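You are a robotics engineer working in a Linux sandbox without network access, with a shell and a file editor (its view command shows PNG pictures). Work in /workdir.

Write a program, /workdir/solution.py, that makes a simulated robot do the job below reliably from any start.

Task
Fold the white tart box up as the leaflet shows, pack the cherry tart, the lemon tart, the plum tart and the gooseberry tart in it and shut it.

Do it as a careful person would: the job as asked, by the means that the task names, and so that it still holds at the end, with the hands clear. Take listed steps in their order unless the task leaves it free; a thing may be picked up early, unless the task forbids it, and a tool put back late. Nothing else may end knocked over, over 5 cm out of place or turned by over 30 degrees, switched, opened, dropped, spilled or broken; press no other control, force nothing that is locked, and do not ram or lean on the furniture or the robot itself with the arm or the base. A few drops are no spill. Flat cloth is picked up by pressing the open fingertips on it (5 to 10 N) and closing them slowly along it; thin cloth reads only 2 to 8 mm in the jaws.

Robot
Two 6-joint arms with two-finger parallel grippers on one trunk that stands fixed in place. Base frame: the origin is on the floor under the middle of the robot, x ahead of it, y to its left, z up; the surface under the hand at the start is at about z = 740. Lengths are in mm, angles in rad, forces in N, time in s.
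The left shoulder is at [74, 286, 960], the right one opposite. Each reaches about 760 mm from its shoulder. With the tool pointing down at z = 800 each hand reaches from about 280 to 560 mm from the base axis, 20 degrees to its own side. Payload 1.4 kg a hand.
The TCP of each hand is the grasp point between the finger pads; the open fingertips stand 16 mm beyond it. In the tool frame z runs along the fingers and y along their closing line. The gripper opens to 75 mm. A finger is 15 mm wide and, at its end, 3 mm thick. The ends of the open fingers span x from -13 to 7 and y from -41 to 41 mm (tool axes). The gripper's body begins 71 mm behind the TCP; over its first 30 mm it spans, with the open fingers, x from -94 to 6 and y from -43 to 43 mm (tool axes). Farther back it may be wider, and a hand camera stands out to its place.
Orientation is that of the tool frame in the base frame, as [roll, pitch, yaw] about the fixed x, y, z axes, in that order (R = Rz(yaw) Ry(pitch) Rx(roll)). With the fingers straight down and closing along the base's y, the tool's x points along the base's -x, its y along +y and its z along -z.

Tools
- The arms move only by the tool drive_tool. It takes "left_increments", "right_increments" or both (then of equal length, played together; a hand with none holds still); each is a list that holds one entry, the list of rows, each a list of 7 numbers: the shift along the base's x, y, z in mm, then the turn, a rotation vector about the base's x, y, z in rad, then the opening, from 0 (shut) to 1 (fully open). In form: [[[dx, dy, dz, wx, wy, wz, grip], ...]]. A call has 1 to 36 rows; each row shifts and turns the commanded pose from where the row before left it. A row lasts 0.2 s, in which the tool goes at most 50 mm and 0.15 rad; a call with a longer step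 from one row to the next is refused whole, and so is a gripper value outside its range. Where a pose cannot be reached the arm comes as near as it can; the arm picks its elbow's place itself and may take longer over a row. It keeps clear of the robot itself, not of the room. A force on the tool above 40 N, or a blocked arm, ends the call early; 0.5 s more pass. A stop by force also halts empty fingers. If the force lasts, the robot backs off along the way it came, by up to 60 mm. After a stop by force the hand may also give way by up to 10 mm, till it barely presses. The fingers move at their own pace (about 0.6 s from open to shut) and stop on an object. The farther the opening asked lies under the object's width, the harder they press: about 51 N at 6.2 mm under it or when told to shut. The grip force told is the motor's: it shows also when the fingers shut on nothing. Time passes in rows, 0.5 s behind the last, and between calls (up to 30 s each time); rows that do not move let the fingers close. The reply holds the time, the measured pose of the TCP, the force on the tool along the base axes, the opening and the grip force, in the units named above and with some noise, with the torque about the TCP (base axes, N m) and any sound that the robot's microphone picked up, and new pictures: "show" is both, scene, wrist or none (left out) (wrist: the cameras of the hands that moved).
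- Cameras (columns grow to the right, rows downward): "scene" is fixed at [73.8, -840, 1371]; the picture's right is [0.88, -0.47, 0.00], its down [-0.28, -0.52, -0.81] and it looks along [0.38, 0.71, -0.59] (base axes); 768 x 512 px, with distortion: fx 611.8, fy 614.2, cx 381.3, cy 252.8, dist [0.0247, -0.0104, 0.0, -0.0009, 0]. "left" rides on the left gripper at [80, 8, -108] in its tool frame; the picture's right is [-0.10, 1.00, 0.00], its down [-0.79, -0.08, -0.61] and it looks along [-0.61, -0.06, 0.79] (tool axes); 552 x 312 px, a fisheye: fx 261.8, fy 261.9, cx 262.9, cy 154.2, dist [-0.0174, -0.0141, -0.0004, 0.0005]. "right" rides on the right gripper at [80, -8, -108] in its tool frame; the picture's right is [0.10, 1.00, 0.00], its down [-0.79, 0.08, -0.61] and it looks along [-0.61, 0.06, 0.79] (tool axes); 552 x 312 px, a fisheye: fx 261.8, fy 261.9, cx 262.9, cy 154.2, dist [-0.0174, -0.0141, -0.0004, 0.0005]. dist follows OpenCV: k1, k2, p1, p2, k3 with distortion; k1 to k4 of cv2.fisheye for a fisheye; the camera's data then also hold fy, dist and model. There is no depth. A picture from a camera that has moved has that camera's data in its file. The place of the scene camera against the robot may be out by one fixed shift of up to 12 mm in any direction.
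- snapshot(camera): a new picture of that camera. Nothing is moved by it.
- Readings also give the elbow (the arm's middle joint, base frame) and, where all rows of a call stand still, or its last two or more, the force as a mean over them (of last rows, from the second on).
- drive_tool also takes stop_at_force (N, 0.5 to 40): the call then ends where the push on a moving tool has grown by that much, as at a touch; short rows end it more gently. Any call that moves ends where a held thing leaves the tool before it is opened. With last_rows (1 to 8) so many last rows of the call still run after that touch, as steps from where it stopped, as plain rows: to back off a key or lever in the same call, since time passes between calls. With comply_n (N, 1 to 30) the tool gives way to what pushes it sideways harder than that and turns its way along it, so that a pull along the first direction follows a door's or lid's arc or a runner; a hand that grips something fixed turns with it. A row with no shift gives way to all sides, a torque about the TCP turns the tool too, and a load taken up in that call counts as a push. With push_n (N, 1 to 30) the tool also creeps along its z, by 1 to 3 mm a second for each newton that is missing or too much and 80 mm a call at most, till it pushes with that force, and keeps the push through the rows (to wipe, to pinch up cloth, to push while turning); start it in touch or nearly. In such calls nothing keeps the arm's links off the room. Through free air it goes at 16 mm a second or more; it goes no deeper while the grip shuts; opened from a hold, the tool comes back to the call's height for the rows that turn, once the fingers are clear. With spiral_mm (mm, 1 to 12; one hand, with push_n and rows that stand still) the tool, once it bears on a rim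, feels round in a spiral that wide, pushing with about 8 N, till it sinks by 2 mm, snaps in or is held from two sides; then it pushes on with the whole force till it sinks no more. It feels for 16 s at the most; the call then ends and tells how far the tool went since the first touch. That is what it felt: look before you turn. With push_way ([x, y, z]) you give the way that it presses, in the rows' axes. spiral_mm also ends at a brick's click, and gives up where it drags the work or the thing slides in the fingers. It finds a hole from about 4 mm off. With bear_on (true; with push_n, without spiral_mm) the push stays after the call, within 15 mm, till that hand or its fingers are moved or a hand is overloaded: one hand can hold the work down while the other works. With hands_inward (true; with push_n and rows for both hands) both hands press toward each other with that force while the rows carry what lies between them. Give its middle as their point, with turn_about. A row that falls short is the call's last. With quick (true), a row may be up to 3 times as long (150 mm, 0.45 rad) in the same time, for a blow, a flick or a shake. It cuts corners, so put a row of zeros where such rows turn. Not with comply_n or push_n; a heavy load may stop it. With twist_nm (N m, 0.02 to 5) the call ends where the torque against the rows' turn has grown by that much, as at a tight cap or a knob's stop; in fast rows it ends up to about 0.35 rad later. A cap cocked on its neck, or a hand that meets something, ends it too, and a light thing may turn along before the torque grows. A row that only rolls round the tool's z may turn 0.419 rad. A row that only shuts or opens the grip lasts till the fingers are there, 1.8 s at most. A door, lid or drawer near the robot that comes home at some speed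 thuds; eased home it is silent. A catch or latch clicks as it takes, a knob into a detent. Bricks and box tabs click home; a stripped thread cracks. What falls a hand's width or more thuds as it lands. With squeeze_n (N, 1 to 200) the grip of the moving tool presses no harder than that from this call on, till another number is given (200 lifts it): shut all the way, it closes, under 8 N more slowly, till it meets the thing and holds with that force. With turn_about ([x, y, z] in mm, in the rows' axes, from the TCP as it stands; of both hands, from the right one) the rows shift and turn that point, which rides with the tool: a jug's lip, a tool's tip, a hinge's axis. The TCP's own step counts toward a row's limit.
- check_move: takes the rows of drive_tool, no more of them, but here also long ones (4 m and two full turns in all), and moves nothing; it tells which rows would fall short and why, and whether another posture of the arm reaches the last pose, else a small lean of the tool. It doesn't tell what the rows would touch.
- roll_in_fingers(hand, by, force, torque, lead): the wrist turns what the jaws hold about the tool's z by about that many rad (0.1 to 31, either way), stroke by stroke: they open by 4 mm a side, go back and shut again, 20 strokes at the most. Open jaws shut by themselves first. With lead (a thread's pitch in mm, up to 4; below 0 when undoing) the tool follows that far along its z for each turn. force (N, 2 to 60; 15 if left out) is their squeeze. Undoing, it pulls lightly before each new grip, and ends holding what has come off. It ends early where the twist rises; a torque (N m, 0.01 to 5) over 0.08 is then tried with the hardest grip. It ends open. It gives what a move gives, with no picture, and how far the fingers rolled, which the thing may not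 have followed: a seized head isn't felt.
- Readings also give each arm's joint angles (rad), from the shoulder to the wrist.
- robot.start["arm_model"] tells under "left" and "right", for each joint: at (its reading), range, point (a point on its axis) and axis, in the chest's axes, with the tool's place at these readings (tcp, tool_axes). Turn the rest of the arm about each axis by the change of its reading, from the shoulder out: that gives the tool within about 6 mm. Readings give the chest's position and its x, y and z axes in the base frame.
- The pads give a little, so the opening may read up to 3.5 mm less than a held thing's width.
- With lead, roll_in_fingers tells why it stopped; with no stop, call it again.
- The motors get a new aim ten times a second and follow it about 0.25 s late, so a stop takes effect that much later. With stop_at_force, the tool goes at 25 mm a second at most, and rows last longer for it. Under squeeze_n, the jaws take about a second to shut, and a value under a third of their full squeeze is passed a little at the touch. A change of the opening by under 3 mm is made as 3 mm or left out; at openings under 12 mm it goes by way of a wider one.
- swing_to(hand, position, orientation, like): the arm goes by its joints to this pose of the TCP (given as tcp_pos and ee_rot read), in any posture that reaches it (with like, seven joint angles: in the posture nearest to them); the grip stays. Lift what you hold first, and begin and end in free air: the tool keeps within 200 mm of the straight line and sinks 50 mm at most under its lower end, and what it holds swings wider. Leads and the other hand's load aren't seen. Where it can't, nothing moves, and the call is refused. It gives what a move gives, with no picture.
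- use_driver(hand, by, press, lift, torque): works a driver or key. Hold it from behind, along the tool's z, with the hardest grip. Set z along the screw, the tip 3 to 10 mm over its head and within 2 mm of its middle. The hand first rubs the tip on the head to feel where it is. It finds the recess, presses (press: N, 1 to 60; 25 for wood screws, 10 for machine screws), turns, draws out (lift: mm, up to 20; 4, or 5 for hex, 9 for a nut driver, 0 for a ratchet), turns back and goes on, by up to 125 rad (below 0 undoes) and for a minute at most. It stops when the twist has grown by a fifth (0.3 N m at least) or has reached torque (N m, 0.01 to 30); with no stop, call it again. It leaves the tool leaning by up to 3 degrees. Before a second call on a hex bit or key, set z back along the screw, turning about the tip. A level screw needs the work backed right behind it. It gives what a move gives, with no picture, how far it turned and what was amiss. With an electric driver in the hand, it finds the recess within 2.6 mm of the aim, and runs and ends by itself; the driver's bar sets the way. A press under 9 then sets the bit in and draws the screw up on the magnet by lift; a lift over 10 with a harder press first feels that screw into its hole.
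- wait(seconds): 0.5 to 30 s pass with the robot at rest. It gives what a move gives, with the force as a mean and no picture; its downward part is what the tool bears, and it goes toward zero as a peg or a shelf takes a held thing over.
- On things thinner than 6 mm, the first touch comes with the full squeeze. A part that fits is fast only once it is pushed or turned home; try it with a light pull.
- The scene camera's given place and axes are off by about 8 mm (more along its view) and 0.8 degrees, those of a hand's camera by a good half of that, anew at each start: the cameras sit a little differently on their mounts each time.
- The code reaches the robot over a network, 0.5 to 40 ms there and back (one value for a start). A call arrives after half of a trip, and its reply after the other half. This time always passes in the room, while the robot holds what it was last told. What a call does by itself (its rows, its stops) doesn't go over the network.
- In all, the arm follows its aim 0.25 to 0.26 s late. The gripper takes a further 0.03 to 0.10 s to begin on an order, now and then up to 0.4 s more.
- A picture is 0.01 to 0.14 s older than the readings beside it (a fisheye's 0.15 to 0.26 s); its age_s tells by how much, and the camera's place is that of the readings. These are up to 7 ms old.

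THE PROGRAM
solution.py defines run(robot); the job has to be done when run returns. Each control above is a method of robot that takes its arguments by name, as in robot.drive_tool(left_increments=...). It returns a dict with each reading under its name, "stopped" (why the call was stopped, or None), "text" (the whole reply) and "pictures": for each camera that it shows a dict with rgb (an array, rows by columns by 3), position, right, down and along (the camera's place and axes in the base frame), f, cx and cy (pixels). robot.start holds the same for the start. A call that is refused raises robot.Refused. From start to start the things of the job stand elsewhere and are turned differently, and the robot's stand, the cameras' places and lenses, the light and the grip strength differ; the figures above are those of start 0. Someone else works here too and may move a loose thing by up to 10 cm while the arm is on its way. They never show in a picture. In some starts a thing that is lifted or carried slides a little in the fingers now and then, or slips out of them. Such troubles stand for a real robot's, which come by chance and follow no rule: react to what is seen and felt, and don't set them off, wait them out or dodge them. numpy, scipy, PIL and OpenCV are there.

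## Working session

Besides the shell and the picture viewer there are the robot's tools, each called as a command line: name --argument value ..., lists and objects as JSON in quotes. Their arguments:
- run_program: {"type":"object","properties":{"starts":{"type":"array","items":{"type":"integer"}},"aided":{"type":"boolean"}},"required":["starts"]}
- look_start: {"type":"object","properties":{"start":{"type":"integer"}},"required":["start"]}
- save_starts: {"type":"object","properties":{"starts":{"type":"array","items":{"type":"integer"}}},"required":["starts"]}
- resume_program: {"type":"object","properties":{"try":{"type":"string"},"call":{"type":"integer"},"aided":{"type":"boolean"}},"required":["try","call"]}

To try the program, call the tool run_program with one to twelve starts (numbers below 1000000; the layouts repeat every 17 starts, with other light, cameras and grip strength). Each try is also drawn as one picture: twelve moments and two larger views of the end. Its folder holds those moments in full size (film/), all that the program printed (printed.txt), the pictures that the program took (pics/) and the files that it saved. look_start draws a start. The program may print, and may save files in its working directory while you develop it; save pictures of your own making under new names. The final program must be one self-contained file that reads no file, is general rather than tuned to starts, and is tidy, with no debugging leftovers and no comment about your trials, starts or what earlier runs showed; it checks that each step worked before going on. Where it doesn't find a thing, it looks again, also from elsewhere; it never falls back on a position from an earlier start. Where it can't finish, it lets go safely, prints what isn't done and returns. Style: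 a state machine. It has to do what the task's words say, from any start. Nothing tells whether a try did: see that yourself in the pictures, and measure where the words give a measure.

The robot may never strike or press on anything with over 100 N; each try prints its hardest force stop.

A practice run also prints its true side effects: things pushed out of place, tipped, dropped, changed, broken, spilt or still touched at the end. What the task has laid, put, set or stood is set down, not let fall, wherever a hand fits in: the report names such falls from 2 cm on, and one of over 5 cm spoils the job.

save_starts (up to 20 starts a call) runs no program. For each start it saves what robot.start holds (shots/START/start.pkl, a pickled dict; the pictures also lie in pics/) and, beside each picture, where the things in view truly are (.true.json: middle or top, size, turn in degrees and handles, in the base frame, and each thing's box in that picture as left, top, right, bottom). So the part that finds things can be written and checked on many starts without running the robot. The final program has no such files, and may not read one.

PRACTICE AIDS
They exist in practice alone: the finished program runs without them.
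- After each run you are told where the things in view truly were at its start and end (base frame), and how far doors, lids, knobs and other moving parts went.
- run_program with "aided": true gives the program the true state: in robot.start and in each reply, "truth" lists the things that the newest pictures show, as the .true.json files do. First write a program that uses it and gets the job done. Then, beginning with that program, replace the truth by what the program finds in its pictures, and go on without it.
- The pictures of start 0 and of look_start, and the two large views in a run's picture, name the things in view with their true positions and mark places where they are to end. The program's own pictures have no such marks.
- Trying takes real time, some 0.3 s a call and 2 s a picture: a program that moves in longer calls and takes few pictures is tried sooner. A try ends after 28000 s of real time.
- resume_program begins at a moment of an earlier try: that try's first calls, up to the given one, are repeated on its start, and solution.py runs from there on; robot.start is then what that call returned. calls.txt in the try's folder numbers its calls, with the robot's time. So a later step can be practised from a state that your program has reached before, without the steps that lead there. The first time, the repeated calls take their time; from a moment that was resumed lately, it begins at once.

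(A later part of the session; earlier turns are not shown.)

```bash
cd /workdir/w; cat src/b_see.py
```

```text
# ---------------------------------------------------------------- the carton

CARD = 3.0


def mirrored(half):
    return half + [(-u, v) for u, v in half[::-1]]


def blank():
    """Each panel's parent, the way it points from its crease, and its outline in the flat blank.

    The carton's frame has its origin in the middle of the floor, u across it and v toward the front wall.
    """
    panels = {
        'floor': (None, (0, 0), mirrored([(81.5, -84.8), (81.5, 88.2)])),
        'front': ('floor', (0, 1), mirrored([(81, 88.2), (81, 139.2)])),
        'rim': ('front', (0, 1), mirrored([(80, 139.2), (80, 146.3)])),
        'inner': ('rim', (0, 1), mirrored([(79.5, 146.3), (77, 196.5), (61.5, 196.5), (60, 199.6),
                                           (29.5, 199.6), (28, 196.5)])),
        'back': ('floor', (0, -1), mirrored([(81, -84.8), (81, -135.8)])),
        'lid': ('back', (0, -1), mirrored([(77.5, -135.8), (77.5, -298.8)])),
        'flap': ('lid', (0, -1), mirrored([(73, -298.8), (61.3, -342.3)]))}
    for name, s in (('near', -1), ('far', 1)):
        side = name + ' side'
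        for part, parent, out, outline in (
                (' side', 'floor', (s, 0), [(81.5, 85), (133.6, 85), (133.6, -81.3), (81.5, -81.3)]),
                (' front ear', side, (0, 1), [(84, 85), (84, 145.5), (122.3, 145.5), (132, 126), (132, 85)]),
                (' back ear', side, (0, -1), [(84, -81.3), (84, -139.3), (122, -139.3), (131.7, -119), (131.7, -81.3)]),
                (' wing', 'lid', (s, 0), [(77.5, -292), (121.3, -275.3), (121.3, -189), (110, -168), (101, -156.5),
                                          (92, -147.5), (84, -143.3), (77.5, -141.5)])):
            panels[name + part] = parent, out, [(s * u, v) for u, v in outline]
    return panels


class Panel:
    def __init__(self, name, parent, out, outline):
        self.name, self.index, self.parent = name, INDEX[name], INDEX.get(parent)
        self.outline = np.c_[outline, np.zeros(len(outline))]
        self.out = vec(*out, 0)
        self.hinge = self.outline[0]
        self.axis = np.cross(self.out, Z)
        self.length = ((self.outline - self.hinge) @ self.out).max()
        self.chain = {self.index} | (PANELS[parent].chain if parent else set())

    def holds(self, spots):
        a = self.outline[:, None]
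        b = np.roll(a, -1, 0)
        u, v = spots[:, 0], spots[:, 1]
        cut = a[..., 0] + (v - a[..., 1]) * (b[..., 0] - a[..., 0]) / (b[..., 1] - a[..., 1] + 1e-12)
        return (((a[..., 1] > v) != (b[..., 1] > v)) & (u < cut)).sum(0) % 2 == 1


INDEX = {name: i for i, name in enumerate(blank())}
PANELS = {}
for _name, _spec in blank().items():
    PANELS[_name] = Panel(_name, *_spec)
FOLDS = list(PANELS.values())[1:]
MOVES = np.array([[i in p.chain for i in range(len(PANELS))] for p in PANELS.values()], float)
CUT, CREASE, SLOT = range(3)


def panel_frames(angles):
    """Turn and shift that take each panel from the flat blank to its place at these fold angles."""
    R, t = np.tile(np.eye(3), (len(PANELS), 1, 1)), np.tile(Z * CARD / 2, (len(PANELS), 1))
    for p in FOLDS:
        R[p.index] = R[p.parent] @ turn(p.axis, angles[p.index])
        t[p.index] = t[p.parent] + (R[p.parent] - R[p.index]) @ p.hinge
    return R, t


def edge_marks(step=7.0):
    """Spots along all cuts, creases and slots: panel, kind, place, direction and outward normal."""
    marks = [(0, SLOT, s * u, 82, 0, *X, *Y) for s in (-1, 1) for u in range(33, 58, 6)]
    for p in PANELS.values():
        ends = np.roll(p.outline, -1, 0)
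        sense = np.sign(np.cross(p.outline, ends)[:, 2].sum())
        for a, b in zip(p.outline, ends):
            n = round(np.linalg.norm(b - a) / step)
            for x in (a + (b - a) * (k + 0.5) / n for k in range(n)):
                if not any(c.parent == p.index and abs((x - c.hinge) @ c.out) < 0.1
                           and (x - c.outline[0]) @ (x - c.outline[-1]) < 0 for c in FOLDS):
                    creased = p.parent is not None and abs((x - p.hinge) @ p.out) < 0.1
                    marks.append((p.index, CREASE if creased else CUT, *x, *unit(b - a),
                                  *np.cross(unit(b - a), Z) * sense))
    marks = np.array(marks)
    return marks[:, 0].astype(int), marks[:, 1].astype(int), marks[:, 2:5], marks[:, 5:8], marks[:, 8:]


OWNER, KIND, SPOT, ALONG, OUTWARD = edge_marks()
PARENT = np.array([p.parent or 0 for p in PANELS.values()])[OWNER]


def first_hit(frames, eye, spots):
    """For rays from the eye through the spots: the panel met first (or -1), and how far on, the spot being at 1."""
    depth, who = np.full(len(spots), np.inf), np.full(len(spots), -1)
    for p, R, t in zip(PANELS.values(), *frames):
        e, d = (eye - t) @ R, (spots - eye) @ R
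        k = (np.sign(e[2]) * CARD / 2 - e[2]) / np.where(np.abs(d[:, 2]) < 1e-9, 1e-9, d[:, 2])
        hit = (k > 0) & (k < depth) & p.holds(e + k[:, None] * d)
        depth[hit], who[hit] = k[hit], p.index
    return who, depth


# ---------------------------------------------------------------- pictures

OUTLINE, OVERLAP, GROOVE, BEND, RAW = range(5)
EDGE_NOISE = vec(0.6, 1.2, 1.0, 1.5, 0.8)
FINGER_ENDS = np.array([vec(6, -40, 17), vec(6, 40, 17)])
Edges = namedtuple('Edges', 'mark spot look place across pixel normal worth')


class View:
    """A picture from a hand's fisheye camera; `spheres` wrap what may hide the carton, in the camera's frame."""

    def __init__(self, picture, spheres):
        self.rgb = picture['rgb']
        self.focal, self.centre = vec(picture['f'], picture['fy']), vec(picture['cx'], picture['cy'])
        self.dist = picture['dist']
        log = np.log(cv2.GaussianBlur(self.rgb.astype(np.float32), (0, 0), 0.7) + 4)
        self.tint = log[..., :2] - log[..., 1:]
        lum, warm, red = log.mean(2), self.tint.sum(2), self.tint[..., 0]
        bright = lum > np.percentile(lum, 88)
        lum = lum - np.median(lum[bright])
        warm, red = (a - np.percentile(a[bright], 30) for a in (warm, red))
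        self.light, self.blue = np.exp(lum), np.exp(lum - warm / 2)
        self.card = np.clip((0.52 - warm) / 0.25, 0, 1) * np.clip((lum + 1.35) / 0.3, 0, 1)
        rays = self.rays(np.dstack(np.meshgrid(np.arange(lum.shape[1]), np.arange(lum.shape[0]))))
        covered = lambda more: (rays @ spheres[:, :3].T > np.sqrt(
            ((spheres[:, :3] ** 2).sum(1) - (spheres[:, 3] + more) ** 2).clip(0))).any(2)
        dark = ((lum < -0.6) & covered(14) | (lum < -1.35)) & (warm < 0.3) & (red < 0.4) | covered(-3)
        dark = cv2.morphologyEx(np.uint8(dark), cv2.MORPH_OPEN, np.ones((5, 5)))
        self.hidden = np.float32(cv2.dilate(dark, np.ones((7, 7))))

    def spread(self, angle):
        k, a = self.dist, np.minimum(angle * angle, 2.6)
        return 1 + a * (k[0] + a * (k[1] + a * (k[2] + a * k[3])))

    def project(self, c):
        r = np.hypot(c[..., 0], c[..., 1]) + 1e-9
        angle = np.arctan2(r, c[..., 2])
        return c[..., :2] * (angle * self.spread(angle) / r)[..., None] * self.focal + self.centre

    def rays(self, pixels):
        m = (pixels - self.centre) / self.focal
        angle = r = np.linalg.norm(m, axis=-1, keepdims=True) + 1e-9
        for _ in range(8):
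            angle = r / self.spread(angle)
        return np.concatenate([m * np.sin(angle) / r, np.cos(angle)], -1)

    @staticmethod
    def sample(image, pixels, outside=0):
        grid = np.float32(pixels).reshape(-1, pixels.shape[-2], 2)
        return cv2.remap(np.float32(image), grid, None, cv2.INTER_LINEAR,
                         borderValue=outside).reshape(pixels.shape[:-1])

    def finger_end(self, guess):
        """The pixel of a dark fingertip's end, if it stands against something light."""
        x0, y0 = int(guess[0]) - 30, int(guess[1]) - 32
        patch = cv2.resize(np.float32(self.rgb[y0:y0 + 75, x0:x0 + 60, 0]), None, fx=4, fy=4,
                           interpolation=cv2.INTER_CUBIC)
        dark = np.percentile(patch[-40:], 15)
        level = dark * 1.3 + 5
        for _ in range(2):
            mask = cv2.morphologyEx(np.uint8(patch < level), cv2.MORPH_OPEN, np.ones((5, 5)))
            count, labels, stats, _ = cv2.connectedComponentsWithStats(mask)
            k = 1 + np.argmax(stats[1:, 4]) if count > 1 else 0
            top = stats[k, 1]
            if top < 24:
                return None
            x = np.nonzero(labels[top:top + 8] == k)[1].mean()
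            behind = np.median(patch[top - 20:top - 8, max(int(x) - 10, 0):int(x) + 10])
            level = (dark + behind) / 2
        end = vec(x0 + (x + 0.5) / 4 - 0.5, y0 + top / 4 - 0.5)
        return end if behind > 2 * dark and self.card[int(end[1]) - 5, int(end[0])] > 0.7 else None

    def edges(self, R, eye, angles, in_picture=True):
        """The carton's edges that a camera with axes R at `eye` (both in the carton's frame) should show."""
        frames = panel_frames(angles)
        placed = lambda v: np.einsum('nij,nj->ni', frames[0][OWNER], v)
        dot = lambda a, b: (a * b).sum(1)
        along, outward, face = placed(ALONG), placed(OUTWARD), frames[0][OWNER][:, :, 2]
        place = placed(SPOT) + frames[1][OWNER]
        ray = unit(place - eye)
        across = unit(np.cross(along, ray))
        across *= np.sign(dot(across, outward))[:, None]
        inside = dot(ray, face) < 0
        inside &= (KIND != CREASE) | (dot(ray, frames[0][PARENT][:, :, 2]) < 0)
        corner = (KIND == CREASE) * np.tan(np.radians(angles[OWNER].clip(0, 100)) / 2)
        lip = np.where(inside, CARD / 2, -CARD / 2)[:, None] * (Z - corner[:, None] * OUTWARD)
        place = place + placed(lip)
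        far = np.linalg.norm(place - eye, axis=1)
        depth = first_hit(frames, eye, place - 0.6 * outward)[1]
        seen = (1 - depth) * far < 3 + CARD / np.maximum(np.abs(dot(ray, face)), 0.15)
        step = across * far[:, None] / self.focal[0]
        behind, depth = first_hit(frames, eye, place + 2 * step)
        free = (behind < 0) & (first_hit(frames, eye, place + 5 * step)[0] < 0)
        flat = (np.abs(angles[OWNER]) < 17) | (KIND == SLOT)
        raw = (KIND == CUT) & (-dot(ray, outward) * CARD * self.focal[0] / far > 1.2)
        over_table = place[:, 2] < -260 * ray[:, 2]
        look = np.select([free & over_table, free, raw, KIND == CUT, flat], [OUTLINE, OVERLAP, RAW, OVERLAP, GROOVE], BEND)
        seen &= free | (look != OVERLAP) | ((depth - 1) * far > 6) & (behind >= 0)
        seen &= (look != RAW) | ((depth - 1) * far > 5)
        seen &= np.abs(dot(ray, along)) < 0.95
        pixel = self.project((place - eye) @ R)
        tangent = self.project((place + along - eye) @ R) - pixel
        worth = np.minimum(np.linalg.norm(tangent, axis=1), 1) * np.where(np.abs(dot(ray, face)) < 0.12, 0.3, 1)
        normal = unit(tangent)[:, ::-1] * (-1, 1)
        normal *= np.sign(dot(self.project((place + across - eye) @ R) - pixel, normal))[:, None]
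        if in_picture:
            seen &= self.sample(self.hidden, pixel, 1) < 0.5
        return Edges(*(a[seen] for a in (np.arange(len(seen)), SPOT + lip, look, place, across, pixel, normal, worth)))

    def evidence(self, edges, reach):
        """Up to four offsets across each edge at which the picture shows such an edge, and how clearly."""
        line = edges.pixel[:, None] + np.arange(-reach - 4, reach + 5)[:, None] * edges.normal[:, None]
        aside = (edges.normal[:, ::-1] * (2, -2))[:, None]

        def profile(image, outside=0):
            values = sum(self.sample(image, line + j * aside, outside) for j in (-1, 0, 1)) / 3
            return lambda j: values[:, 4 + j:values.shape[1] - 4 + j]
        light, blue, card, hidden = profile(self.light), profile(self.blue), profile(self.card), profile(self.hidden, 1)
        level = np.maximum(light(-2), light(2)) + 1e-3
        drop = (light(-1) - light(1)) / level
        outline = ((blue(-1) - blue(1)) / (blue(-2) + 1e-3)).clip(0) * (card(-3) - card(3)).clip(0, 1) / 0.15
        overlap = np.maximum(np.abs(drop) * np.maximum(card(-3), card(3)) / 0.06, outline)
        groove = (np.minimum(light(-4), light(4)) - light(0)).clip(0) / level * np.minimum(card(-4), card(4)) / 0.05
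        raw = drop.clip(0) * card(-3) / 0.15
        sign = np.choose(edges.look[:, None], [outline, overlap, groove, np.maximum(overlap, groove), raw])
        sign *= hidden(0) < 0.1
        a, b, c = sign[:, :-2], sign[:, 1:-1], sign[:, 2:]
        peaks = np.where((b > a) & (b >= c), b, 0)
        best = np.argsort(-peaks, 1)[:, :4]
        a, b, c, peaks = (np.take_along_axis(x, best, 1) for x in (a, b, c, peaks))
        offset = best + 1 - reach + 0.5 * (a - c) / np.minimum(a - 2 * b + c, -1e-6)
        return offset.clip(-reach, reach), np.tanh(peaks) ** 2

    def fit(self, R0, eye0, angles0, spread, unsure=()):
        """Fits the camera's turn and shift and the fold angles, whose prior covariance is `spread`.

        Gives the change, the information that the picture holds, the edges and how well each was matched.
        """
        y, prior = np.zeros(len(spread)), np.linalg.inv(spread)
        for reach in (40, 20, 10, 6, 4):
            R, eye, angles = rot(y[:3]) @ R0, eye0 + y[3:6], angles0 + y[6:]
            edges = self.edges(R, eye, angles)
            if len(edges.mark) < 10:
                return 0 * y, 0 * prior, edges, np.zeros(len(edges.mark))
            offset, clarity = self.evidence(edges, reach)
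            clarity[MOVES[OWNER[edges.mark]][:, list(unsure)].any(1)] = 0
            slope = np.stack([((self.project((edges.place + d - eye) @ R) - edges.pixel) * edges.normal).sum(1)
                              for d in np.eye(3) / 10], 1) * 10
            J = np.c_[-np.cross(edges.place - eye, slope), -slope, MOVES[OWNER[edges.mark]]]
            J[:, 6] = 0
            for p, Rp, tp in zip(FOLDS, *(f[1:] for f in panel_frames(angles))):
                swing = np.cross(Rp @ p.axis, edges.place - Rp @ p.hinge - tp)
                J[:, 6 + p.index] *= np.radians((swing * slope).sum(1))
            step, doubt = np.zeros(len(y)), np.sqrt(np.einsum('ni,ij,nj->n', J, spread, J))
            for width in reach * vec(0.6, 0.45, 0.35, 0.25, 0.2):
                sigma = np.hypot(EDGE_NOISE[edges.look], np.minimum(width, doubt))
                miss = offset - (J @ step)[:, None]
                odds = clarity * np.exp(-0.5 * (miss / sigma[:, None]) ** 2)
                weight = odds.sum(1) / (odds.sum(1) + 0.08) / sigma ** 2 / 3
                miss = (odds * miss).sum(1) / (odds.sum(1) + 1e-9)
                info = J.T @ (J * weight[:, None])
                step = step + np.linalg.solve(info + prior, J.T @ (weight * miss) - prior @ (y + step))
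            y = y + step
        return y, info, edges, (clarity * (np.abs(offset - (J @ step)[:, None]) < 2)).max(1)


# ---------------------------------------------------------------- keeping track

ARM_DOUBT = np.r_[[0.04] * 6, [0.002] * 3, [0.004] * 3, [0.01] * 3, [4.5] * 3]
BOX, ANGLES = 36, 42
GOOD_FIT, FAIR_FIT = 0.5, 0.33


class Tracker:
    """A Kalman filter over the arms' errors, the carton's pose and its fold angles.

    An arm's errors are its joints' offsets, their play, and the turn and shift of its camera on the mount.
    What a step left open waits for the next picture: `ranges` of single folds, and `guesses` at several together.
    """

    def __init__(self, arms, start):
        self.arms = arms
        self.origin, self.R = vec(420, 50, TABLE), np.eye(3)
        self.angles = np.zeros(len(PANELS))
        self.P = np.diag(np.r_[ARM_DOUBT, ARM_DOUBT, [1e-4] * 3, [0.3] * 3, [0.3] * len(PANELS)] ** 2)
        self.ranges, self.guesses = {}, []
        self.last_q = {h: arms[h].q for h in HANDS}
        self.fingers_seen = dict.fromkeys(HANDS, 0)
        self.mount = {}
        for h in HANDS:
            arm, p = arms[h], start['pictures'][h]
            axes = Rotation.from_matrix(np.array([p['right'], p['down'], p['along']]).T).as_matrix()
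            self.mount[h] = arm.axes.T @ axes, arm.axes.T @ (p['position'] - arm.tcp)

    def __getitem__(self, name):
        return self.angles[INDEX[name]]

    @property
    def yaw(self):
        return np.degrees(np.arctan2(self.R[1, 0], self.R[0, 0]))

    def at(self, *spot):
        return self.origin + self.R @ np.hstack(spot)

    def placed(self, name, spot, folds=()):
        """Where a spot of the flat blank lies, and how its panel is turned, with some folds set to other angles."""
        angles = self.angles.copy()
        for fold, angle in dict(folds).items():
            angles[INDEX[fold]] = angle
        R, t = (f[INDEX[name]] for f in panel_frames(angles))
        return self.at(R @ spot + t), self.R @ R

    def outlines(self):
        return [self.origin + (p.outline @ R.T + t) @ self.R.T
                for p, R, t in zip(PANELS.values(), *panel_frames(self.angles))]

    def marks(self):
        R, t = panel_frames(self.angles)
        return self.origin + (np.einsum('nij,nj->ni', R[OWNER], SPOT) + t[OWNER]) @ self.R.T

    def moved(self, shift, twist):
        """The carton as it would lie after a shift and a twist."""
        twin = copy.copy(self)
        twin.origin, twin.R = self.origin + shift, turn(Z, twist) @ self.R
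        return twin

    def gap(self, spheres, skipped):
        """The least distance from a hand's hull to the panels that stand up."""
        least = np.inf
        local = (spheres - self.origin) @ self.R
        for p, R, t in zip(PANELS.values(), *panel_frames(self.angles)):
            if p.name not in skipped and (p.outline @ R[2] + t[2]).max() > 10:
                c = (local - t) @ R
                away = np.linalg.norm(c - c.clip(p.outline.min(0), p.outline.max(0)), axis=-1)
                least = min(least, (away - HULL_RADIUS + 10 * (HULL[:, 5] != 0)).min())
        return least

    def expect(self, name, angle, doubt, between=None):
        i = ANGLES + INDEX[name]
        self.angles[INDEX[name]] = angle
        self.P[i] = self.P[:, i] = 0
        self.P[i, i] = doubt ** 2
        if between:
            self.ranges[name] = between

    def loosen(self, shift=0.0, yaw=0.0, folds=0.0):
        self.P[BOX:, BOX:] += np.diag(np.r_[0, 0, np.radians(yaw), shift, shift, 0, [folds] * len(PANELS)] ** 2)

    def camera_in_tool(self, hand):
        (axes, eye), errors = self.mount[hand], self.arms[hand].errors
        return rot(errors[12:15]) @ axes, eye + errors[15:]

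    def camera(self, hand):
        """The camera's axes and place in the base frame."""
        arm = self.arms[hand]
        tcp, R = arm.forward(arm.true_joints())[:2]
        axes, eye = self.camera_in_tool(hand)
        return R @ axes, tcp + R @ eye

    def local(self, hand):
        axes, eye = self.camera(hand)
        return self.R.T @ axes, self.R.T @ (eye - self.origin)

    def screens(self, hand, tarts):
        """The spheres that wrap both arms and some tarts, as this hand's camera has them before it."""
        axes, eye = self.camera(hand)
        spheres = [np.c_[a.hull(a.true_joints(), a.opening), HULL_RADIUS] for a in self.arms.values()]
        spheres += [np.r_[a.forward(a.true_joints())[0] - 8 * Z, 33] for a in self.arms.values() if a.holding]
        spheres = np.vstack(spheres + [np.r_[foot + 8 * Z, 32] for foot in tarts])
        spheres[:, :3] = (spheres[:, :3] - eye) @ axes
        return spheres[np.linalg.norm(spheres[:, :3], axis=1) > spheres[:, 3] + 45]

    def correct(self, change):
        for k, h in enumerate(HANDS):
            self.arms[h].errors += change[18 * k:18 * k + 18]
        self.R = rot(change[BOX:BOX + 3]) @ self.R
        self.origin = self.origin + change[BOX + 3:ANGLES]
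        self.angles = self.angles + change[ANGLES:]

    def forget_play(self, hand):
        """The play in the joints is drawn anew, the more so the farther the arm has gone."""
        arm, k = self.arms[hand], 18 * HANDS.index(hand)
        play = slice(k + 6, k + 12)
        keep = 0.97 * np.exp(-np.linalg.norm(arm.q - self.last_q[hand]) / 0.8)
        self.last_q[hand] = arm.q
        arm.errors[6:12] *= keep
        self.P[play] *= keep
        self.P[:, play] *= keep
        self.P[play, play] += (1 - keep ** 2) * np.diag(ARM_DOUBT[6:12] ** 2)

    def see_fingers(self, hand, view):
        """Ties the camera to the fingertips, where both show clearly."""
        if self.fingers_seen[hand] >= 3 or self.arms[hand].opening < OPEN - 1:
            return
        axes, eye = self.camera_in_tool(hand)
        show = lambda d: view.project((FINGER_ENDS - eye - d[3:]) @ rot(d[:3]) @ axes).ravel()
        expected = show(np.zeros(6))
        ends = [view.finger_end(p) for p in expected.reshape(2, 2)]
        if any(e is None for e in ends):
            return
        H, k = np.zeros((4, len(self.P))), 18 * HANDS.index(hand)
        H[:, k + 12:k + 18] = np.array([show(d) - expected for d in np.eye(6) / 1000]).T * 1000
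        miss, S = np.ravel(ends) - expected, H @ self.P @ H.T + np.eye(4) * 0.7 ** 2
        if miss @ np.linalg.solve(S, miss) < 16:
            gain = self.P @ H.T @ np.linalg.inv(S)
            self.correct(gain @ miss)
            self.P -= gain @ S @ gain.T
            self.fingers_seen[hand] += 1

    def sensitivity(self, hand):
        """How the camera's pose in the carton's frame, and the fold angles, follow from the state."""
        arm, k = self.arms[hand], 18 * HANDS.index(hand)
        _, R, points, axes = arm.forward(arm.true_joints())
        eye = self.camera(hand)[1]
        H = np.zeros((6 + len(PANELS), len(self.P)))
        H[:6, k:k + 6] = H[:6, k + 6:k + 12] = np.r_[axes.T, np.cross(axes, eye - points).T]
        H[:3, k + 12:k + 15] = H[3:6, k + 15:k + 18] = R
        H[:6, BOX:ANGLES] = -np.eye(6)
        H[3:6, BOX:BOX + 3] = -np.cross(np.eye(3), eye - self.origin).T
        H[:3], H[3:6] = self.R.T @ H[:3], self.R.T @ H[3:6]
        H[6:, ANGLES:] = np.eye(len(PANELS))
        return H

    def scan(self, hand, view):
        """Tries each doubtful fold through its range of angles, and keeps the one that the picture bears out."""
        H = self.sensitivity(hand)
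        R, eye = self.local(hand)
        y = view.fit(R, eye, self.angles, H @ self.P @ H.T, unsure=[INDEX[name] for name in self.ranges])[0]
        R, eye = rot(y[:3]) @ R, eye + y[3:6]
        for name, (low, high) in self.ranges.items():
            i, angles, scores = INDEX[name], self.angles + y[6:], {}
            for angles[i] in np.arange(low, high + 1, 3.0):
                edges = view.edges(R, eye, angles)
                offset, clarity = view.evidence(edges, 6)
                match = (clarity * np.exp(-0.5 * (offset / 2.5) ** 2)).max(1)
                scores[angles[i]] = np.where(edges.look == OUTLINE, match - 0.5, (match - 0.3) / 2).sum()
            self.expect(name, max(scores, key=scores.get), 3)

    def trial(self, hand, view, guess):
        """Fits the carton to a picture; gives the share of its edges that match, and the new state and covariance."""
        for name, (angle, doubt) in guess.items():
            self.expect(name, angle, doubt)
        if self.ranges:
            self.scan(hand, view)
        H = self.sensitivity(hand)
        S = H @ self.P @ H.T
        y, info, edges, matched = view.fit(*self.local(hand), self.angles, S)
        faint = (edges.look != OUTLINE) | (view.sample(view.card, edges.pixel + 4 * edges.normal) > 0.5)
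        worth = edges.worth * np.select([KIND[edges.mark] == SLOT, edges.look == GROOVE, faint], [1.5, 0.15, 0.5], 1)
        ways = [worth * (np.abs(ALONG[edges.mark, k]) > 0.6) for k in (0, 1)]
        gain = self.P @ H.T @ np.linalg.inv(S)
        P = self.P - gain @ (S - np.linalg.inv(np.linalg.inv(S) + info)) @ gain.T
        return min((w @ matched + 1.2) / (w.sum() + 3) for w in ways), self.angles.copy(), gain @ y, (P + P.T) / 2

    def see_carton(self, hand, view, least=GOOD_FIT):
        """Takes in the best fit of the carton to a picture, if it is good enough."""
        before, trials = (self.angles, self.P), []
        for guess in self.guesses or [{}]:
            self.angles, self.P = (a.copy() for a in before)
            trials.append(self.trial(hand, view, guess))
        share, self.angles, change, self.P = max(trials, key=lambda trial: trial[0])
        if share < least:
            self.angles, self.P = before
            return False
        self.correct(change)
        self.ranges, self.guesses = {}, []
        return True

    def search(self, views, reach, twist, step=10.0):
        """Moves the carton to where, within this reach and twist, its outline best parts light from dark."""
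        shifts = np.arange(-reach, reach + 1, step)
        shifts = np.array([vec(u, v, 0) for u in shifts for v in shifts])
        twists = np.arange(-twist, twist + 1, 4.0)
        score = np.zeros((len(twists), len(shifts)))
        for hand, view in views.items():
            R, eye = self.local(hand)
            edges = view.edges(R, eye, self.angles, in_picture=False)
            pick = np.flatnonzero(edges.look == OUTLINE)[::3]
            spots = np.r_[edges.place[pick] - 12 * edges.across[pick], edges.place[pick] + 12 * edges.across[pick]]
            lightness = cv2.blur((2 * view.card - 1) * (1 - view.hidden), (5, 5))
            for row, angle in zip(score, twists):
                seen = view.sample(lightness, view.project(((spots @ turn(Z, angle).T - eye) @ R)[None]
                                                           + (shifts @ R)[:, None]))
                row += np.minimum(seen[:, :len(pick)], -seen[:, len(pick):]).sum(1)
        i, j = np.unravel_index(np.argmax(score), score.shape)
        self.origin, self.R = self.at(shifts[j]), self.R @ turn(Z, twists[i])
        self.loosen(shift=10, yaw=3)
```

```bash
cd /workdir/w; cat src/d_plan.py src/b_table.py
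```

```text
# ---------------------------------------------------------------- ways of working the card

SIDES = ('far side', 'near side')
EARS = ('far back ear', 'far front ear', 'near back ear', 'near front ear')
WINGS = ('far wing', 'near wing')
BEND_TO = {'side': 149, 'rim': 161, 'wing': 157, 'flap': 114}


def rest_angle(bent):
    """Where a crease comes to rest after it has been bent this far."""
    return max(0.0, 0.55 * bent - 5)


def fold_steps(length, inside, start, most, end):
    """Fold angle, roll and opening while the outer finger turns a panel over, the inner one standing `inside`."""
    height, roll, stuck, steps = length * sin(start), 0.0, True, []
    for angle in np.arange(start, end, 2.0):
        edge = vec(inside + length * cos(angle), length * sin(angle))
        on_face = np.degrees(np.arctan2(27 * sin(angle) + 1.5, inside + 27 * cos(angle)))
        if angle - roll < 90:
            stuck = stuck and np.hypot(*edge) > height + 5 and angle - roll <= 60
            if stuck:
                wanted = np.degrees(np.arctan2(edge[1], edge[0]) - np.arcsin(height / np.hypot(*edge)))
                if wanted > most and angle - roll < 50:
                    break
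                stuck = wanted <= most
                roll = min(wanted, most)
            else:
                roll = min(most, max(roll, min(roll + 1.5, on_face)))
            width = edge @ vec(cos(roll), sin(roll))
        else:
            roll = min(roll + 1.5, most, on_face)
            width = inside * sin(angle) / sin(angle - roll)
            if inside * sin(roll) / sin(angle - roll) < 14 or edge @ vec(cos(roll), sin(roll)) < 4:
                break
        steps.append((angle, roll, width + 1.5 * sin(min(angle, 90))))
    return steps


def reach_and_bend(box, name):
    """How far a panel reaches from its crease and how far it is bent; the rim counts with the inner wall."""
    names = ['rim', 'inner'] if name == 'rim' else [name]
    return sum(PANELS[n].length for n in names) - 3 * (name == 'rim'), sum(box[n] for n in names)


class Bite:
    """One hand across a crease: the inner finger pins the card down, the outer one turns the panel over."""

    def __init__(self, box, name, hand, along, flip, pitch, most):
        self.name, self.hand, self.variant = name, hand, (hand, along, flip, pitch, most)
        panel, (length, start) = PANELS[name], reach_and_bend(box, name)
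        self.touched = [p.name for p in FOLDS if panel.index in p.chain] + [n for n in PANELS if 'ear' in n and name == 'rim']
        start = np.clip(start, 0, 80)
        flat, self.attempt = start < 7, (name, hand, along, flip, pitch, start // 7)
        out, axis = box.R @ panel.out, box.R @ panel.axis
        crease = box.at(panel.hinge * np.abs(panel.out) + along * np.abs(panel.axis) + Z * CARD)
        R = box.R @ ori(flip + 90 * abs(panel.out[0]), pitch)
        corner = 7 if pitch > 0 else -10
        if flat:
            R = turn(Z, 10 * np.sign(corner * np.cross(out, R[:, 0])[2])) @ R
        sense = np.sign(out @ R[:, 1])
        inside = min(OPEN - 4 - length * cos(start), length + 9)
        end = BEND_TO[name.split()[-1]]
        steps = fold_steps(length, inside, start, min(most, 24) if flat and name != 'rim' else most, end)
        self.reached = steps[-1][0]
        pinning, self.squeeze, lead = (25, 17, 12) if flat else (19, 10, 8) if start < 50 else (14, 14, 3)

        def way(roll, width, asked, press=0.0, lift=0.0, share=1.0, aside=0.0):
            pin = Way(crease - (inside + 1.5 - aside) * out + lift * Z, turn(axis, roll) @ R, asked,
                      -press * Z - press * np.clip(0.22 - roll / 120, 0, 0.22) * out,
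                      vec(corner, -sense * (width / 2 + 1.5), 16))
            return by_point(pin, pin.point * (1, 2 * share - 1, 1))

        dip, aside = -4.0 if flat else -1.0, 10 * sin(start)
        self.hover = way(0, OPEN, OPEN, lift=max(45, length * sin(start) + 20), aside=aside)
        self.near = way(dip, OPEN, OPEN, lift=11, aside=aside)
        self.land = [way(dip, OPEN, OPEN, lift=5), way(dip, OPEN, OPEN, 5, share=0.6),
                     way(dip, OPEN, OPEN, pinning, share=0.85)]
        asked, marks = OPEN, steps[:1]
        for step in steps:
            if abs(step[1] - marks[-1][1]) > 3.5 or marks[-1][2] - step[2] > 3.5 or step is steps[-1]:
                marks.append(step)
        self.work = [way(dip * part, steps[0][2], steps[0][2] - min(less, lead), pinning, share=0.85) for part, less in (
            (1, 4), (0.95, 4), (0.9, 4), (0.8, 8), (0.65, 8), (0.5, 12), (0.35, 12), (0.2, 12))[::1 if flat else 3]]
        for angle, roll, width in marks:
            wanted = width - np.interp(angle - roll, (25, 80), (lead, 1))
            if wanted < asked - 3:
                asked = wanted
            self.work.append(way(roll, width, asked, pinning))
        self.axis, self.out, self.crease, self.sense, self.corner = axis, out, crease, sense, corner
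        if inside > length + 4 and end > 160:
            self.reached, grip = 180, inside - 29
            self.work += [way(12, grip + 1, grip, 12, share=0.6), way(6, grip, grip, 16, share=0.3),
                          way(2, grip, grip, 18, share=0.15), way(1, grip, grip, 18, share=0.15)]
            marks = [(0, 17, 64), (0, 23, grip + 14), (0, 23, grip + 4), (0, 16, grip - 4), (0, 6, grip - 8)]
        else:
            marks = marks[::-3][::-1]
        self.leave = [way(roll, min(OPEN, width + 8), min(OPEN, width + 8), 12) for _, roll, width in marks[::-1]]
        self.leave += [way(0, OPEN, OPEN, 8), way(0, OPEN, OPEN, lift=5), way(0, OPEN, OPEN, lift=15, aside=aside),
                       way(0, OPEN, OPEN, lift=72, aside=aside)]

    def ways(self):
        return [self.hover, self.near, self.land[-1]] + self.work[::-3] + self.leave[::2]


def bites(box, names):
    along = {'side': (0, -30, 30, -60, 60), 'wing': (-232, -208, -258), 'flap': (0, -40, 40), 'rim': (0, -10, 10)}
    pitches = lambda name: (-5, 5) if reach_and_bend(box, name)[1] < 7 else (-5, 5, -20, 20)
    for most in (38, 33, 29, 22):
        yield [Bite(box, name, *variant, most) for name in names
               for variant in itertools.product(HANDS, along[name.split()[-1]], (0, 180), pitches(name))]


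class Hold:
    """Shut fingers press the carton down."""
    touched = ()

    def __init__(self, box, hand, v, yaw, pitch, roll, force=12):
        self.hand, self.variant = hand, (hand, v, yaw, pitch, roll, force)
        R = box.R @ turn(X, roll) @ ori(yaw, pitch)
        way = lambda lift, press=0: Way(box.at(0, v, CARD + lift), R, 0, -press * Z, vec(7 if pitch > 0 else -3, 0, 16))
        self.hover, self.near = way(75), way(10)
        self.take, self.leave = [way(0, 4), way(0, force)], [way(0), self.near, self.hover]

    def ways(self):
        return [self.hover, self.take[-1]]


def holds(box, hand, places, force=12):
    side = 1 if hand == 'left' else -1
    return [Hold(box, hand, v, side * yaw, pitch, -side * roll, force)
            for v, yaw, pitch, roll in itertools.product(places, (-70, -35, 0, 35), (5, 20), (0, 15, 28))]


class Carry:
    """The jaws take a side wall by its upper edge and slide the whole carton to another place."""

    def __init__(self, box, goal, name, hand, along, flip, pitch):
        self.hand, self.variant = hand, (name, hand, along, flip, pitch)
        side = PANELS[name]
        self.touched = tuple(PANELS)

        def way(share, opening, out=0.0, stand=max(box[name], 80)):
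            twin = box.moved(share * (goal - box.origin), -share * box.yaw)
            at, R = twin.placed(name, (114 + out) * side.out + along * Y, {name: stand})
            return Way(at, R @ turn(side.axis, -90) @ ori(90 + flip, pitch), opening, point=np.zeros(3))

        self.hover, self.near = way(0, OPEN, 70, box[name]), way(0, 30, 0, box[name])
        self.take = [self.near._replace(opening=0)] * 6
        self.work = [way(share, 0) for share in np.linspace(0, 1, 5)]
        self.leave = [way(1, 30)] * 3 + [way(1, 30, 45), way(1, OPEN, 70)]

    def ways(self):
        return [self.hover, self.near] + self.work + self.leave[-1:]


def carries(box, goal):
    sides = [name for name in SIDES if box[name] > 45]
    for places in ((15,), (-15, 45)):
        yield [Carry(box, goal, *variant) for variant in itertools.product(sides, HANDS, places, (0, 180), (-15, 0, 15, 30))]


class Brace:
    """The jaws take a side wall, stand it upright and press the carton down by it."""

    def __init__(self, box, name, hand, along, pitch):
        self.hand, self.variant = hand, (name, hand, along, pitch)
        side = PANELS[name]
        self.touched = (name,)

        def way(stand, opening, out=0.0, press=0.0):
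            at, R = box.placed(name, (110 + out) * side.out + along * Y, {name: stand})
            return Way(at, R @ turn(side.axis, -90) @ ori(90, pitch), opening, -press * Z, np.zeros(3))

        self.hover, self.near = way(box[name], OPEN, 70), way(box[name], 30)
        self.take = [self.near._replace(opening=0)] * 6 + [way(88, 0, 0, 4), way(92, 0, 0, 15)]
        self.ease = way(88, 0, 0, 15)
        self.leave = [way(85, 0)] + [way(85, 30)] * 3 + [way(85, 30, 45), way(85, OPEN, 70)]

    def ways(self):
        return [self.hover, self.near, self.take[-1], self.leave[-1]]


def braces(box, names, hand):
    return [Brace(box, name, hand, along, pitch) for name in names for along in (-15, -30) for pitch in (42, 50)]


class EarTwist:
    """The jaws take an ear by its upper edge and turn it about its crease."""

    def __init__(self, box, name, hand, flip, lean, upright, ahead):
        self.name, self.hand, self.variant = name, hand, (hand, flip, lean, upright, ahead)
        ear = PANELS[name]
        side = FOLDS[ear.parent - 1]
        self.touched = (name, side.name)
        down = -cos(lean) * side.out - sin(lean) * ear.out
        axes = np.array([np.cross(flip * Z, down), flip * Z, down]).T

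        def way(angle, opening, lift=0.0, lead=0.0, stand=upright):
            at = box.placed(name, 132 * side.out + ear.hinge * Y + 33 * ear.out, {name: angle, side.name: stand})[0]
            R = box.placed(name, ear.hinge, {name: angle + lead, side.name: stand})[1] @ axes
            return Way(at + lift * Z, R, opening, point=vec(-4, 0, 0))

        first, stand = np.clip(box[name], 0, 90), box[side.name]
        self.hover, self.near = (way(first, OPEN, 60, ahead, stand), way(first, 36, 0, ahead, stand))
        self.take = [way(first + ahead / 2, 0, 0, ahead / 2, stand)] * 6
        self.work = [way(angle, 0) for angle in np.linspace(first + ahead + 8, 152, 14)]
        self.leave = [way(angle, 0) for angle in (135, 120, 105, 90)] + [way(88, 30)] * 3 + [way(88, 30, 40),
                                                                                        way(88, OPEN, 60)]

    def ways(self):
        return [self.hover, self.near] + self.work[::-3] + self.leave[-1:]


def ear_twists(box, name):
    for ahead in (0, 18, 32):
        yield [EarTwist(box, name, *variant, ahead)
               for variant in itertools.product(HANDS, (1, -1), (0, 14, -14, 26), (78, 87))]


class Lift:
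    """The jaws take a panel that stands up, and by it raise the wall that it hangs on."""

    def __init__(self, box, wall, name, hand, along, pitch, pivot, high):
        self.hand, self.variant = hand, (name, hand, along, pitch, pivot, high)
        self.touched = [p.name for p in FOLDS if INDEX[wall] in p.chain]
        panel, first, bent = PANELS[name], box[wall], box[name]
        least, weight = (42, 4.5) if wall == 'front' else (85, 1.8)

        def way(raised, bent, opening, out=0.0, pull=0.0):
            spot = along * np.abs(panel.axis) + panel.hinge * np.abs(panel.out) + (panel.length - 20 + out) * panel.out
            at, R = box.placed(name, spot, {wall: raised, name: bent})
            normal = box.placed(wall, spot, {wall: raised})[1][:, 2]
            R = R @ turn(panel.axis, -90) @ ori(90 * abs(panel.out[0]), pitch + pivot * raised / high)
            return Way(at, R, opening, pull * normal, np.zeros(3))

        self.rest, last = rest_angle(high), min(bent, 1.45 * least + 5)
        self.hover, self.near = way(first, bent, OPEN, 65), way(first, bent, 34)
        self.take = [way(first, bent, 0)] * 6
        self.work = [way(first + (high - first) * k, bent + (least - bent) * k, 0, pull=weight * min(1, 3 * k))
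                     for k in np.linspace(0, 1, 8)[1:]]
        self.leave = [way(raised, (last + least) / 2, 0) for raised in ((high + self.rest) / 2, self.rest - 5)]
        self.leave += [way(self.rest - 5, last, opening, out) for opening, out in [(34, 0)] * 3 + [(34, 45), (OPEN, 65)]]

    def ways(self):
        return [self.hover, self.near] + self.work[::-3] + self.leave[-1:]


def lifts(box, wall):
    if wall == 'front':
        yield [Lift(box, wall, 'inner', 'left', u, pitch, 0, 62) for u in (0, -14, 14) for pitch in (5, 18, -10)]
    else:
        for high in (80, 66, 54):
            yield [Lift(box, wall, name, 'right', -232, pitch, end - pitch, high)
                   for name in ('near wing', 'far wing') for pitch in (5, 20) for end in (35, 52)]


class WallRoll:
    """One finger pushes the front wall upright, the other rolls the inner wall over the ears.

    The jaws then hold both walls together while the palm presses the tabs down into their slots.
    """
    touched = ('front', 'rim', 'inner', 'near front ear', 'far front ear', 'near side', 'far side')

    def __init__(self, box, hand, u, pitch):
        self.hand, self.variant = hand, (hand, u, pitch)
        crease = PANELS['front'].hinge[1]

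        def way(inward, z, opening, lean, push=(0, 0), pitch=pitch):
            tip = vec(7 if pitch > 0 else -10, -(opening / 2 + 1.5), 16)
            return Way(box.at(u, crease - inward, z), box.R @ turn(X, -lean) @ ori(0, pitch), opening,
                       box.R @ vec(0, -push[0], push[1]), tip)

        def behind(front, lean, push):
            return way(46.5 * cos(lean) - 48 * cos(front) - 2, 46.5 * sin(lean) + 48 * sin(front), 45, lean, push)

        front, tilt = box['front'], box['front'] + box['rim'] + box['inner'] - 90
        over = lambda a, off=42: way(off * sin(a) - 58 * cos(front), off * cos(a) + 1.5 + 58 * sin(front), 45, 42)
        self.hover, self.near = over(tilt - 14, 95)._replace(opening=OPEN), over(tilt - 22)
        self.stand = [over(a) for a in np.linspace(tilt, 45, 3)]
        self.stand += [behind(a, np.interp(a, (60, 88), (42, 33)), np.interp(a, (front, 65), (0, 4.5)) * vec(sin(a), cos(a)))
                       for a in np.linspace(front + 8, 88, 5)]
        self.stand += [way(39, 58, 43, 18, (3.5, -5))]
        self.roll = [way(38, 49, 41, 12, (3, -10)), way(33, 40, 35, 10, (2, -14)), way(27, 32, 28, 6, (1, -14)),
                     way(18, 26, 19, 2, (0, -8))]
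        self.pinch = [way(9.5, 24, 9.5, 0, (0, -4))._replace(opening=0)] * 8
        tilted = by_point(way(9.5, 30, 9.5, 0, pitch=-28)._replace(opening=0), PALM)
        press = lambda force, opening: Way(tilted.at * (1, 1, 0) + (TABLE + 55) * Z, tilted.R, opening, -force * Z, PALM)
        self.tilt = [tilted, press(10, 0), press(21, 0)]
        self.press = [press(force, opening) for force in (27, 29, 31) for opening in (0, 13)]
        self.leave = [tilted._replace(opening=opening) for opening in (13, 30, 30)]
        self.leave += [way(20, 72, 31, 0, pitch=-15), way(42, 110, OPEN, 0)]
        if front > 80:
            self.hover, self.near, self.stand, self.roll = self.leave[-1], self.leave[-2], [], []

    def ways(self):
        return [self.hover, self.near] + self.stand[::2] + self.roll[::2] + self.pinch[:1] + self.press[-1:] + self.leave[-2:]


def wall_rolls(box):
    yield [WallRoll(box, 'left', -50, pitch) for pitch in (-5, 5, -15)]


class Stop:
    """Two fingertips stand against the front wall, so that the carton cannot slide away."""
    touched = ('front', 'rim', 'inner', 'near front ear', 'far front ear')

    def __init__(self, box, hand, yaw, pitch, roll):
        self.hand, self.variant = hand, (hand, yaw, pitch, roll)
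        R = box.R @ turn(Y, roll) @ ori(yaw, pitch)
        way = lambda v, z: Way(box.at(0, v, z), R, 50, point=vec(7 if pitch < 0 else -13, 0, 16))
        self.hover, self.near, self.press = way(118, 95)._replace(opening=OPEN), way(104, 38), way(90, 38)
        self.leave = [self.near, way(150, 60), way(160, 130)]

    def ways(self):
        return [self.hover, self.press, self.leave[-1]]


def stops(box, hand):
    return [Stop(box, hand, yaw, pitch, roll) for yaw, pitch in ((90, -25), (90, -35), (-90, 50)) for roll in (0, -8)]


class LidPush:
    """A fingertip pushes the lid from behind: first to stand the back wall up, later to bring the lid over.

    For that the jaws are open, and the rear finger ends against the back wall.
    """
    touched = ('back', 'lid', 'flap', 'near wing', 'far wing')

    def __init__(self, box, shutting, hand, pitch):
        self.hand, self.variant = hand, (hand, pitch)
        opening = OPEN * shutting

        def way(back, lid, along, lean, off=0.0, push=0.0):
            at, R = box.placed('lid', vec(0, -135.8 - along, -1.5 - off), {'back': back, 'lid': lid})
            return Way(at, box.R @ turn(X, lean) @ ori(0, pitch), opening, push * R[:, 2], vec(0, opening / 2 + 2, 16))

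        back, lid = box['back'], box['lid']
        if shutting:
            self.hover, self.near = way(back, lid, 175, 40, 45), way(back, lid, 100, 45, 25)
            self.work = [way(back + (90 - back) * k, max(lid, 28 * k), 90 - 36 * k, 45 - 3 * k, 8 - 8 * k, 2 * k)
                         for k in np.linspace(0, 1, 5)]
            self.work += [way(*step, 0, 2.5) for step in ((90, 42, 55, 42), (90, 52, 60, 40), (89, 59, 63, 39))
                          if step[1] > lid]
            self.home = way(88, 65, 67, 39.5, 0, 2)
            self.leave = [self.home._replace(at=self.home.at + box.R @ vec(0, -25, up), force=0 * Z) for up in (15, 90)]
        else:
            self.near = way(back, lid, 178, 35, 25)
            self.hover = self.near._replace(at=self.near.at + box.R @ vec(0, -15, 70))
            self.work = [way(back + 4, lid, 152, 35, 14)] + [
                way(a, lid + 15 * k, 150 - 35 * k, 35, 14 - 14 * k, 1.5)
                for a, k in zip(np.linspace(back + 14, 88, 5), np.linspace(0, 1, 5))]
            self.home = way(91, 34, 85, 30, 0, 3)
            self.leave = [way(90, 25, 100, 33), way(70, 20, 125, 38), way(42, 15, 150, 42, 10), way(42, 15, 200, 35, 30)]

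    def ways(self):
        return [self.hover, self.near] + self.work[::2] + [self.home, self.leave[-1]]


def lid_pushes(box, shutting):
    yield [LidPush(box, shutting, 'right', pitch) for pitch in (5, 20, -10)]


class Tuck:
    """One finger brings the lid down while the other bends the flap in behind the front wall."""
    touched = tuple(PANELS)

    def __init__(self, box, hand, pitch):
        self.hand, self.variant = hand, (hand, pitch)
        flap = min(box['flap'], 85)

        def way(lid, flap, lever, down=0.0, inward=0.0, off=0.0):
            folds = {'back': 88, 'lid': lid, 'flap': flap}
            upper = box.placed('lid', vec(0, -271, -1.5 - off), folds)[0]
            lower = box.placed('flap', vec(0, -298.8 - lever, -1.5 - off), folds)[0]
            _, v, z = (upper - lower) @ box.R
            R = box.R @ turn(X, -np.degrees(np.arctan2(z, -v))) @ ori(0, pitch)
            return Way((upper + lower) / 2, R, min(np.hypot(v, z), OPEN), box.R @ vec(0, -inward, -down),
                       vec(7 if pitch > 0 else -10, 0, 16))

        self.near = way(62, flap, 44, off=10)._replace(opening=OPEN)
        self.hover = self.near._replace(at=self.near.at + box.R @ vec(0, 10, 30))
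        self.work = [way(68, flap + 3, 37, 1), way(69, (flap + 110) / 2, 33, 1.5, 1.5), way(70, 110, 28, 1.5, 3.5),
                     way(76, 108, 26, 2, 3.5), way(80, 102, 25, 3, 3)]
        last = way(80, 92, 25, off=3)
        self.leave = [last._replace(at=last.at + box.R @ vec(0, v, z)) for v, z in ((0, 0), (6, 12), (20, 60))]

    def ways(self):
        return [self.hover] + self.work[::2] + self.leave[-1:]


def tucks(box):
    yield [Tuck(box, 'left', pitch) for pitch in (5, 18, -10)]


class LidPress:
    """Shut fingertips press the lid home."""
    touched = tuple(PANELS)

    def __init__(self, box, hand, yaw, pitch):
        self.hand, self.variant = hand, (hand, yaw, pitch)
        way = lambda z, press=0: Way(box.at(0, 55, z), box.R @ ori(yaw, pitch), 0, -press * Z, vec(7, 0, 16))
        self.hover, self.near = way(150)._replace(opening=OPEN), way(90)
        self.work = [way(72, 3), way(62, 4), way(55, 4)]
        self.leave = [way(56), way(75), way(110), self.hover]

    def ways(self):
        return [self.hover, self.work[-1]]


def lid_presses(box):
    yield [LidPress(box, 'left', yaw, pitch) for yaw in (0, -35) for pitch in (5, 20)]


GRIP = vec(-3, 0, 0)
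SLOTS = [vec(u, v, CARD) for v in (-38, 26) for u in (33, -33)]


class Grasp:
    """The jaws stand on both sides of a tart's rim, to take it or to set it down."""
    touched = ()

    def __init__(self, foot, name, hand, yaw, pitch, opening, grip=GRIP):
        self.foot, self.tart, self.hand, self.variant = foot, name, hand, (name, hand, yaw, pitch, opening)
        R = ori(yaw, pitch)
        way = lambda up, back=0: Way(foot + (TART_HEIGHT + up) * Z - back * R[:, 2], R, opening, point=grip)
        boxed = opening < OPEN
        self.hover, self.near, self.down = way(50 + 20 * boxed, 50), way(36 + 32 * boxed), way(0)

    def ways(self):
        return [self.hover, self.near, blend(self.near, self.down, 0.7), self.down]


def grasps(foot, name, arm, pitch, opening, headings=(0, -25, 25, -50, 50, -90, 90)):
    """Grasps whose heading is told from the line between the arm's root and the tart."""
    x, y, _ = foot - arm.root
    return [Grasp(foot, name, arm.name, np.degrees(np.arctan2(y, x)) + heading, pitch, opening) for heading in headings]


def boxed_grasps(box, foot, name, arm, pitch):
    return [Grasp(foot, name, arm.name, box.yaw + yaw + more, pitch, 64) for yaw in (45, -45, 135, -135)
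            for more in (0, -15, 15)]


# ---------------------------------------------------------------- the table and the tarts

# Tints are the logarithms of red over green and of green over blue. These are taken from the table's wood.
PASTRY = vec(0.01, 0.2)
FILLINGS = {'cherry': vec(1.2, -0.3), 'lemon': vec(-0.15, 1.0), 'plum': vec(0.45, -0.75), 'gooseberry': vec(-0.43, 0.72)}
TART_RADIUS, TART_HEIGHT, FILLING_HEIGHT = 26.5, 20.0, 17.5
CELL = 6.0


def grid(xs, ys, z):
    return np.dstack([*np.meshgrid(xs, ys, indexing='ij'), np.full((len(xs), len(ys)), z)])


def ring(inner, outer, step):
    side = np.arange(-round(30 / step), round(30 / step) + 1) * step
    r = np.hypot(side, side[:, None])
    weight = np.clip((np.minimum(r - inner, outer - r)) / step + 0.5, 0, 1)
    return np.float32(weight / weight.sum())


class Table:
    """What the cameras have shown of the table: bare wood, white things beside the carton, and the tarts' feet."""

    def __init__(self, box):
        self.box = box
        self.cells = grid(np.arange(170, 830, CELL), np.arange(-660, 661, CELL), TABLE)
        self.seen, self.bare, self.white = np.zeros((3, *self.cells.shape[:2]), bool)
        self.wood = {}
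        self.tarts, self.packed = {}, {}

    def in_slots(self):
        return {name: self.box.at(spot) for name, spot in self.packed.items()}

    def feet(self):
        """The feet of all tarts whose place is known, loose or packed."""
        return {**self.tarts, **self.in_slots()}

    def tint(self, hand, view):
        if hand not in self.wood:
            self.wood[hand] = np.median(view.tint[(view.card < 0.05) & (view.hidden == 0)], 0)
        return view.tint - self.wood[hand]

    def pixels(self, hand, view, spots):
        axes, eye = self.box.camera(hand)
        return view.project((spots - eye) @ axes)

    def chart(self, hand, view):
        pixels, tint = self.pixels(hand, view, self.cells), self.tint(hand, view)
        clear = view.sample(view.hidden, pixels, 1) < 0.1
        red, yellow = (view.sample(cv2.blur(tint[..., k], (3, 3)), pixels) for k in (0, 1))
        carton = np.zeros(clear.shape, np.uint8)
        for outline in self.box.outlines():
            cv2.fillConvexPoly(carton, np.int32((outline - self.cells[0, 0])[:, 1::-1] / CELL + 0.5), 1)
        clear &= cv2.dilate(carton, np.ones((7, 7))) == 0
        self.seen |= clear
        self.bare |= clear & (np.abs(red - 0.8 * yellow) < 0.2) & (red + yellow > -0.4)
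        self.white |= cv2.morphologyEx(np.uint8(clear & (view.sample(view.card, pixels) > 0.7)),
                                       cv2.MORPH_OPEN, np.ones((3, 3))) > 0

    def near_edge(self):
        middle = np.abs(self.cells[0, :, 1]) < 420
        seen, bare = self.seen[:, middle].sum(1), self.bare[:, middle].sum(1)
        x = self.cells[:, 0, 0]
        return x[(bare < 0.5 * seen) & (seen > 25) & (x < 420)].max(initial=x[0])

    def from_leaflet(self, spots):
        """How far spots are from the leaflet, which leans back from its foot."""
        foot = self.white & ~self.bare & (self.cells[..., 0] > 450) & (np.abs(self.cells[..., 1]) < 450)
        away = cv2.distanceTransform(np.uint8(~foot), cv2.DIST_L2, 5) * CELL
        below = (spots - self.cells[0, 0]) @ np.array([[0, 1], [1, 0], [0, -0.4]]) / CELL
        return View.sample(away, below.reshape(1, -1, 2), 500).reshape(spots.shape[:-1])

    def free_spots(self, margin):
        bare = cv2.morphologyEx(np.uint8(self.bare), cv2.MORPH_CLOSE, np.ones((11, 11))) & ~self.white
        bare[self.cells[..., 0] <= self.near_edge()] = 0
        return self.cells[cv2.distanceTransform(np.pad(bare, 1), cv2.DIST_L2, 5)[1:-1, 1:-1] * CELL > margin]

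    def match(self, hand, view, name, around, reach):
        """The foot of the best likeness of a tart within reach of a place and at its height, and how good it is."""
        step = 1.5 if reach < 200 else 2.5
        side = np.arange(-reach - 30, reach + 31, step)
        spots = grid(around[0] + side, around[1] + side, around[2] + FILLING_HEIGHT)
        pixels, tint = self.pixels(hand, view, spots), self.tint(hand, view) - PASTRY
        colour = FILLINGS[name] - PASTRY
        along, aside = (tint @ (c / (colour @ colour)) for c in (colour, colour[::-1] * (1, -1)))
        nearest = tint @ unit(colour) >= np.max([tint @ unit(c - PASTRY) for c in FILLINGS.values()], 0)
        filling = view.sample(nearest * np.clip((along - 1.2 * np.abs(aside) - 0.15) / 0.45, 0, 1), pixels)
        pastry = view.sample((np.abs(tint[..., 0]) < 0.25) & (tint[..., 1] > -0.3), pixels)
        mean = lambda image, *radii: cv2.filter2D(image, -1, ring(*radii, step), borderType=cv2.BORDER_CONSTANT)
        score = ((mean(filling, 11, 20) - mean(filling, 20.5, 29) - 0.3 * mean(filling, -9, 4))
                 * (2 * mean(pastry, 21.5, 25)).clip(0, 1))
        best = np.unravel_index(np.argmax(score), score.shape)
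        return spots[best] - FILLING_HEIGHT * Z, score[best]
```

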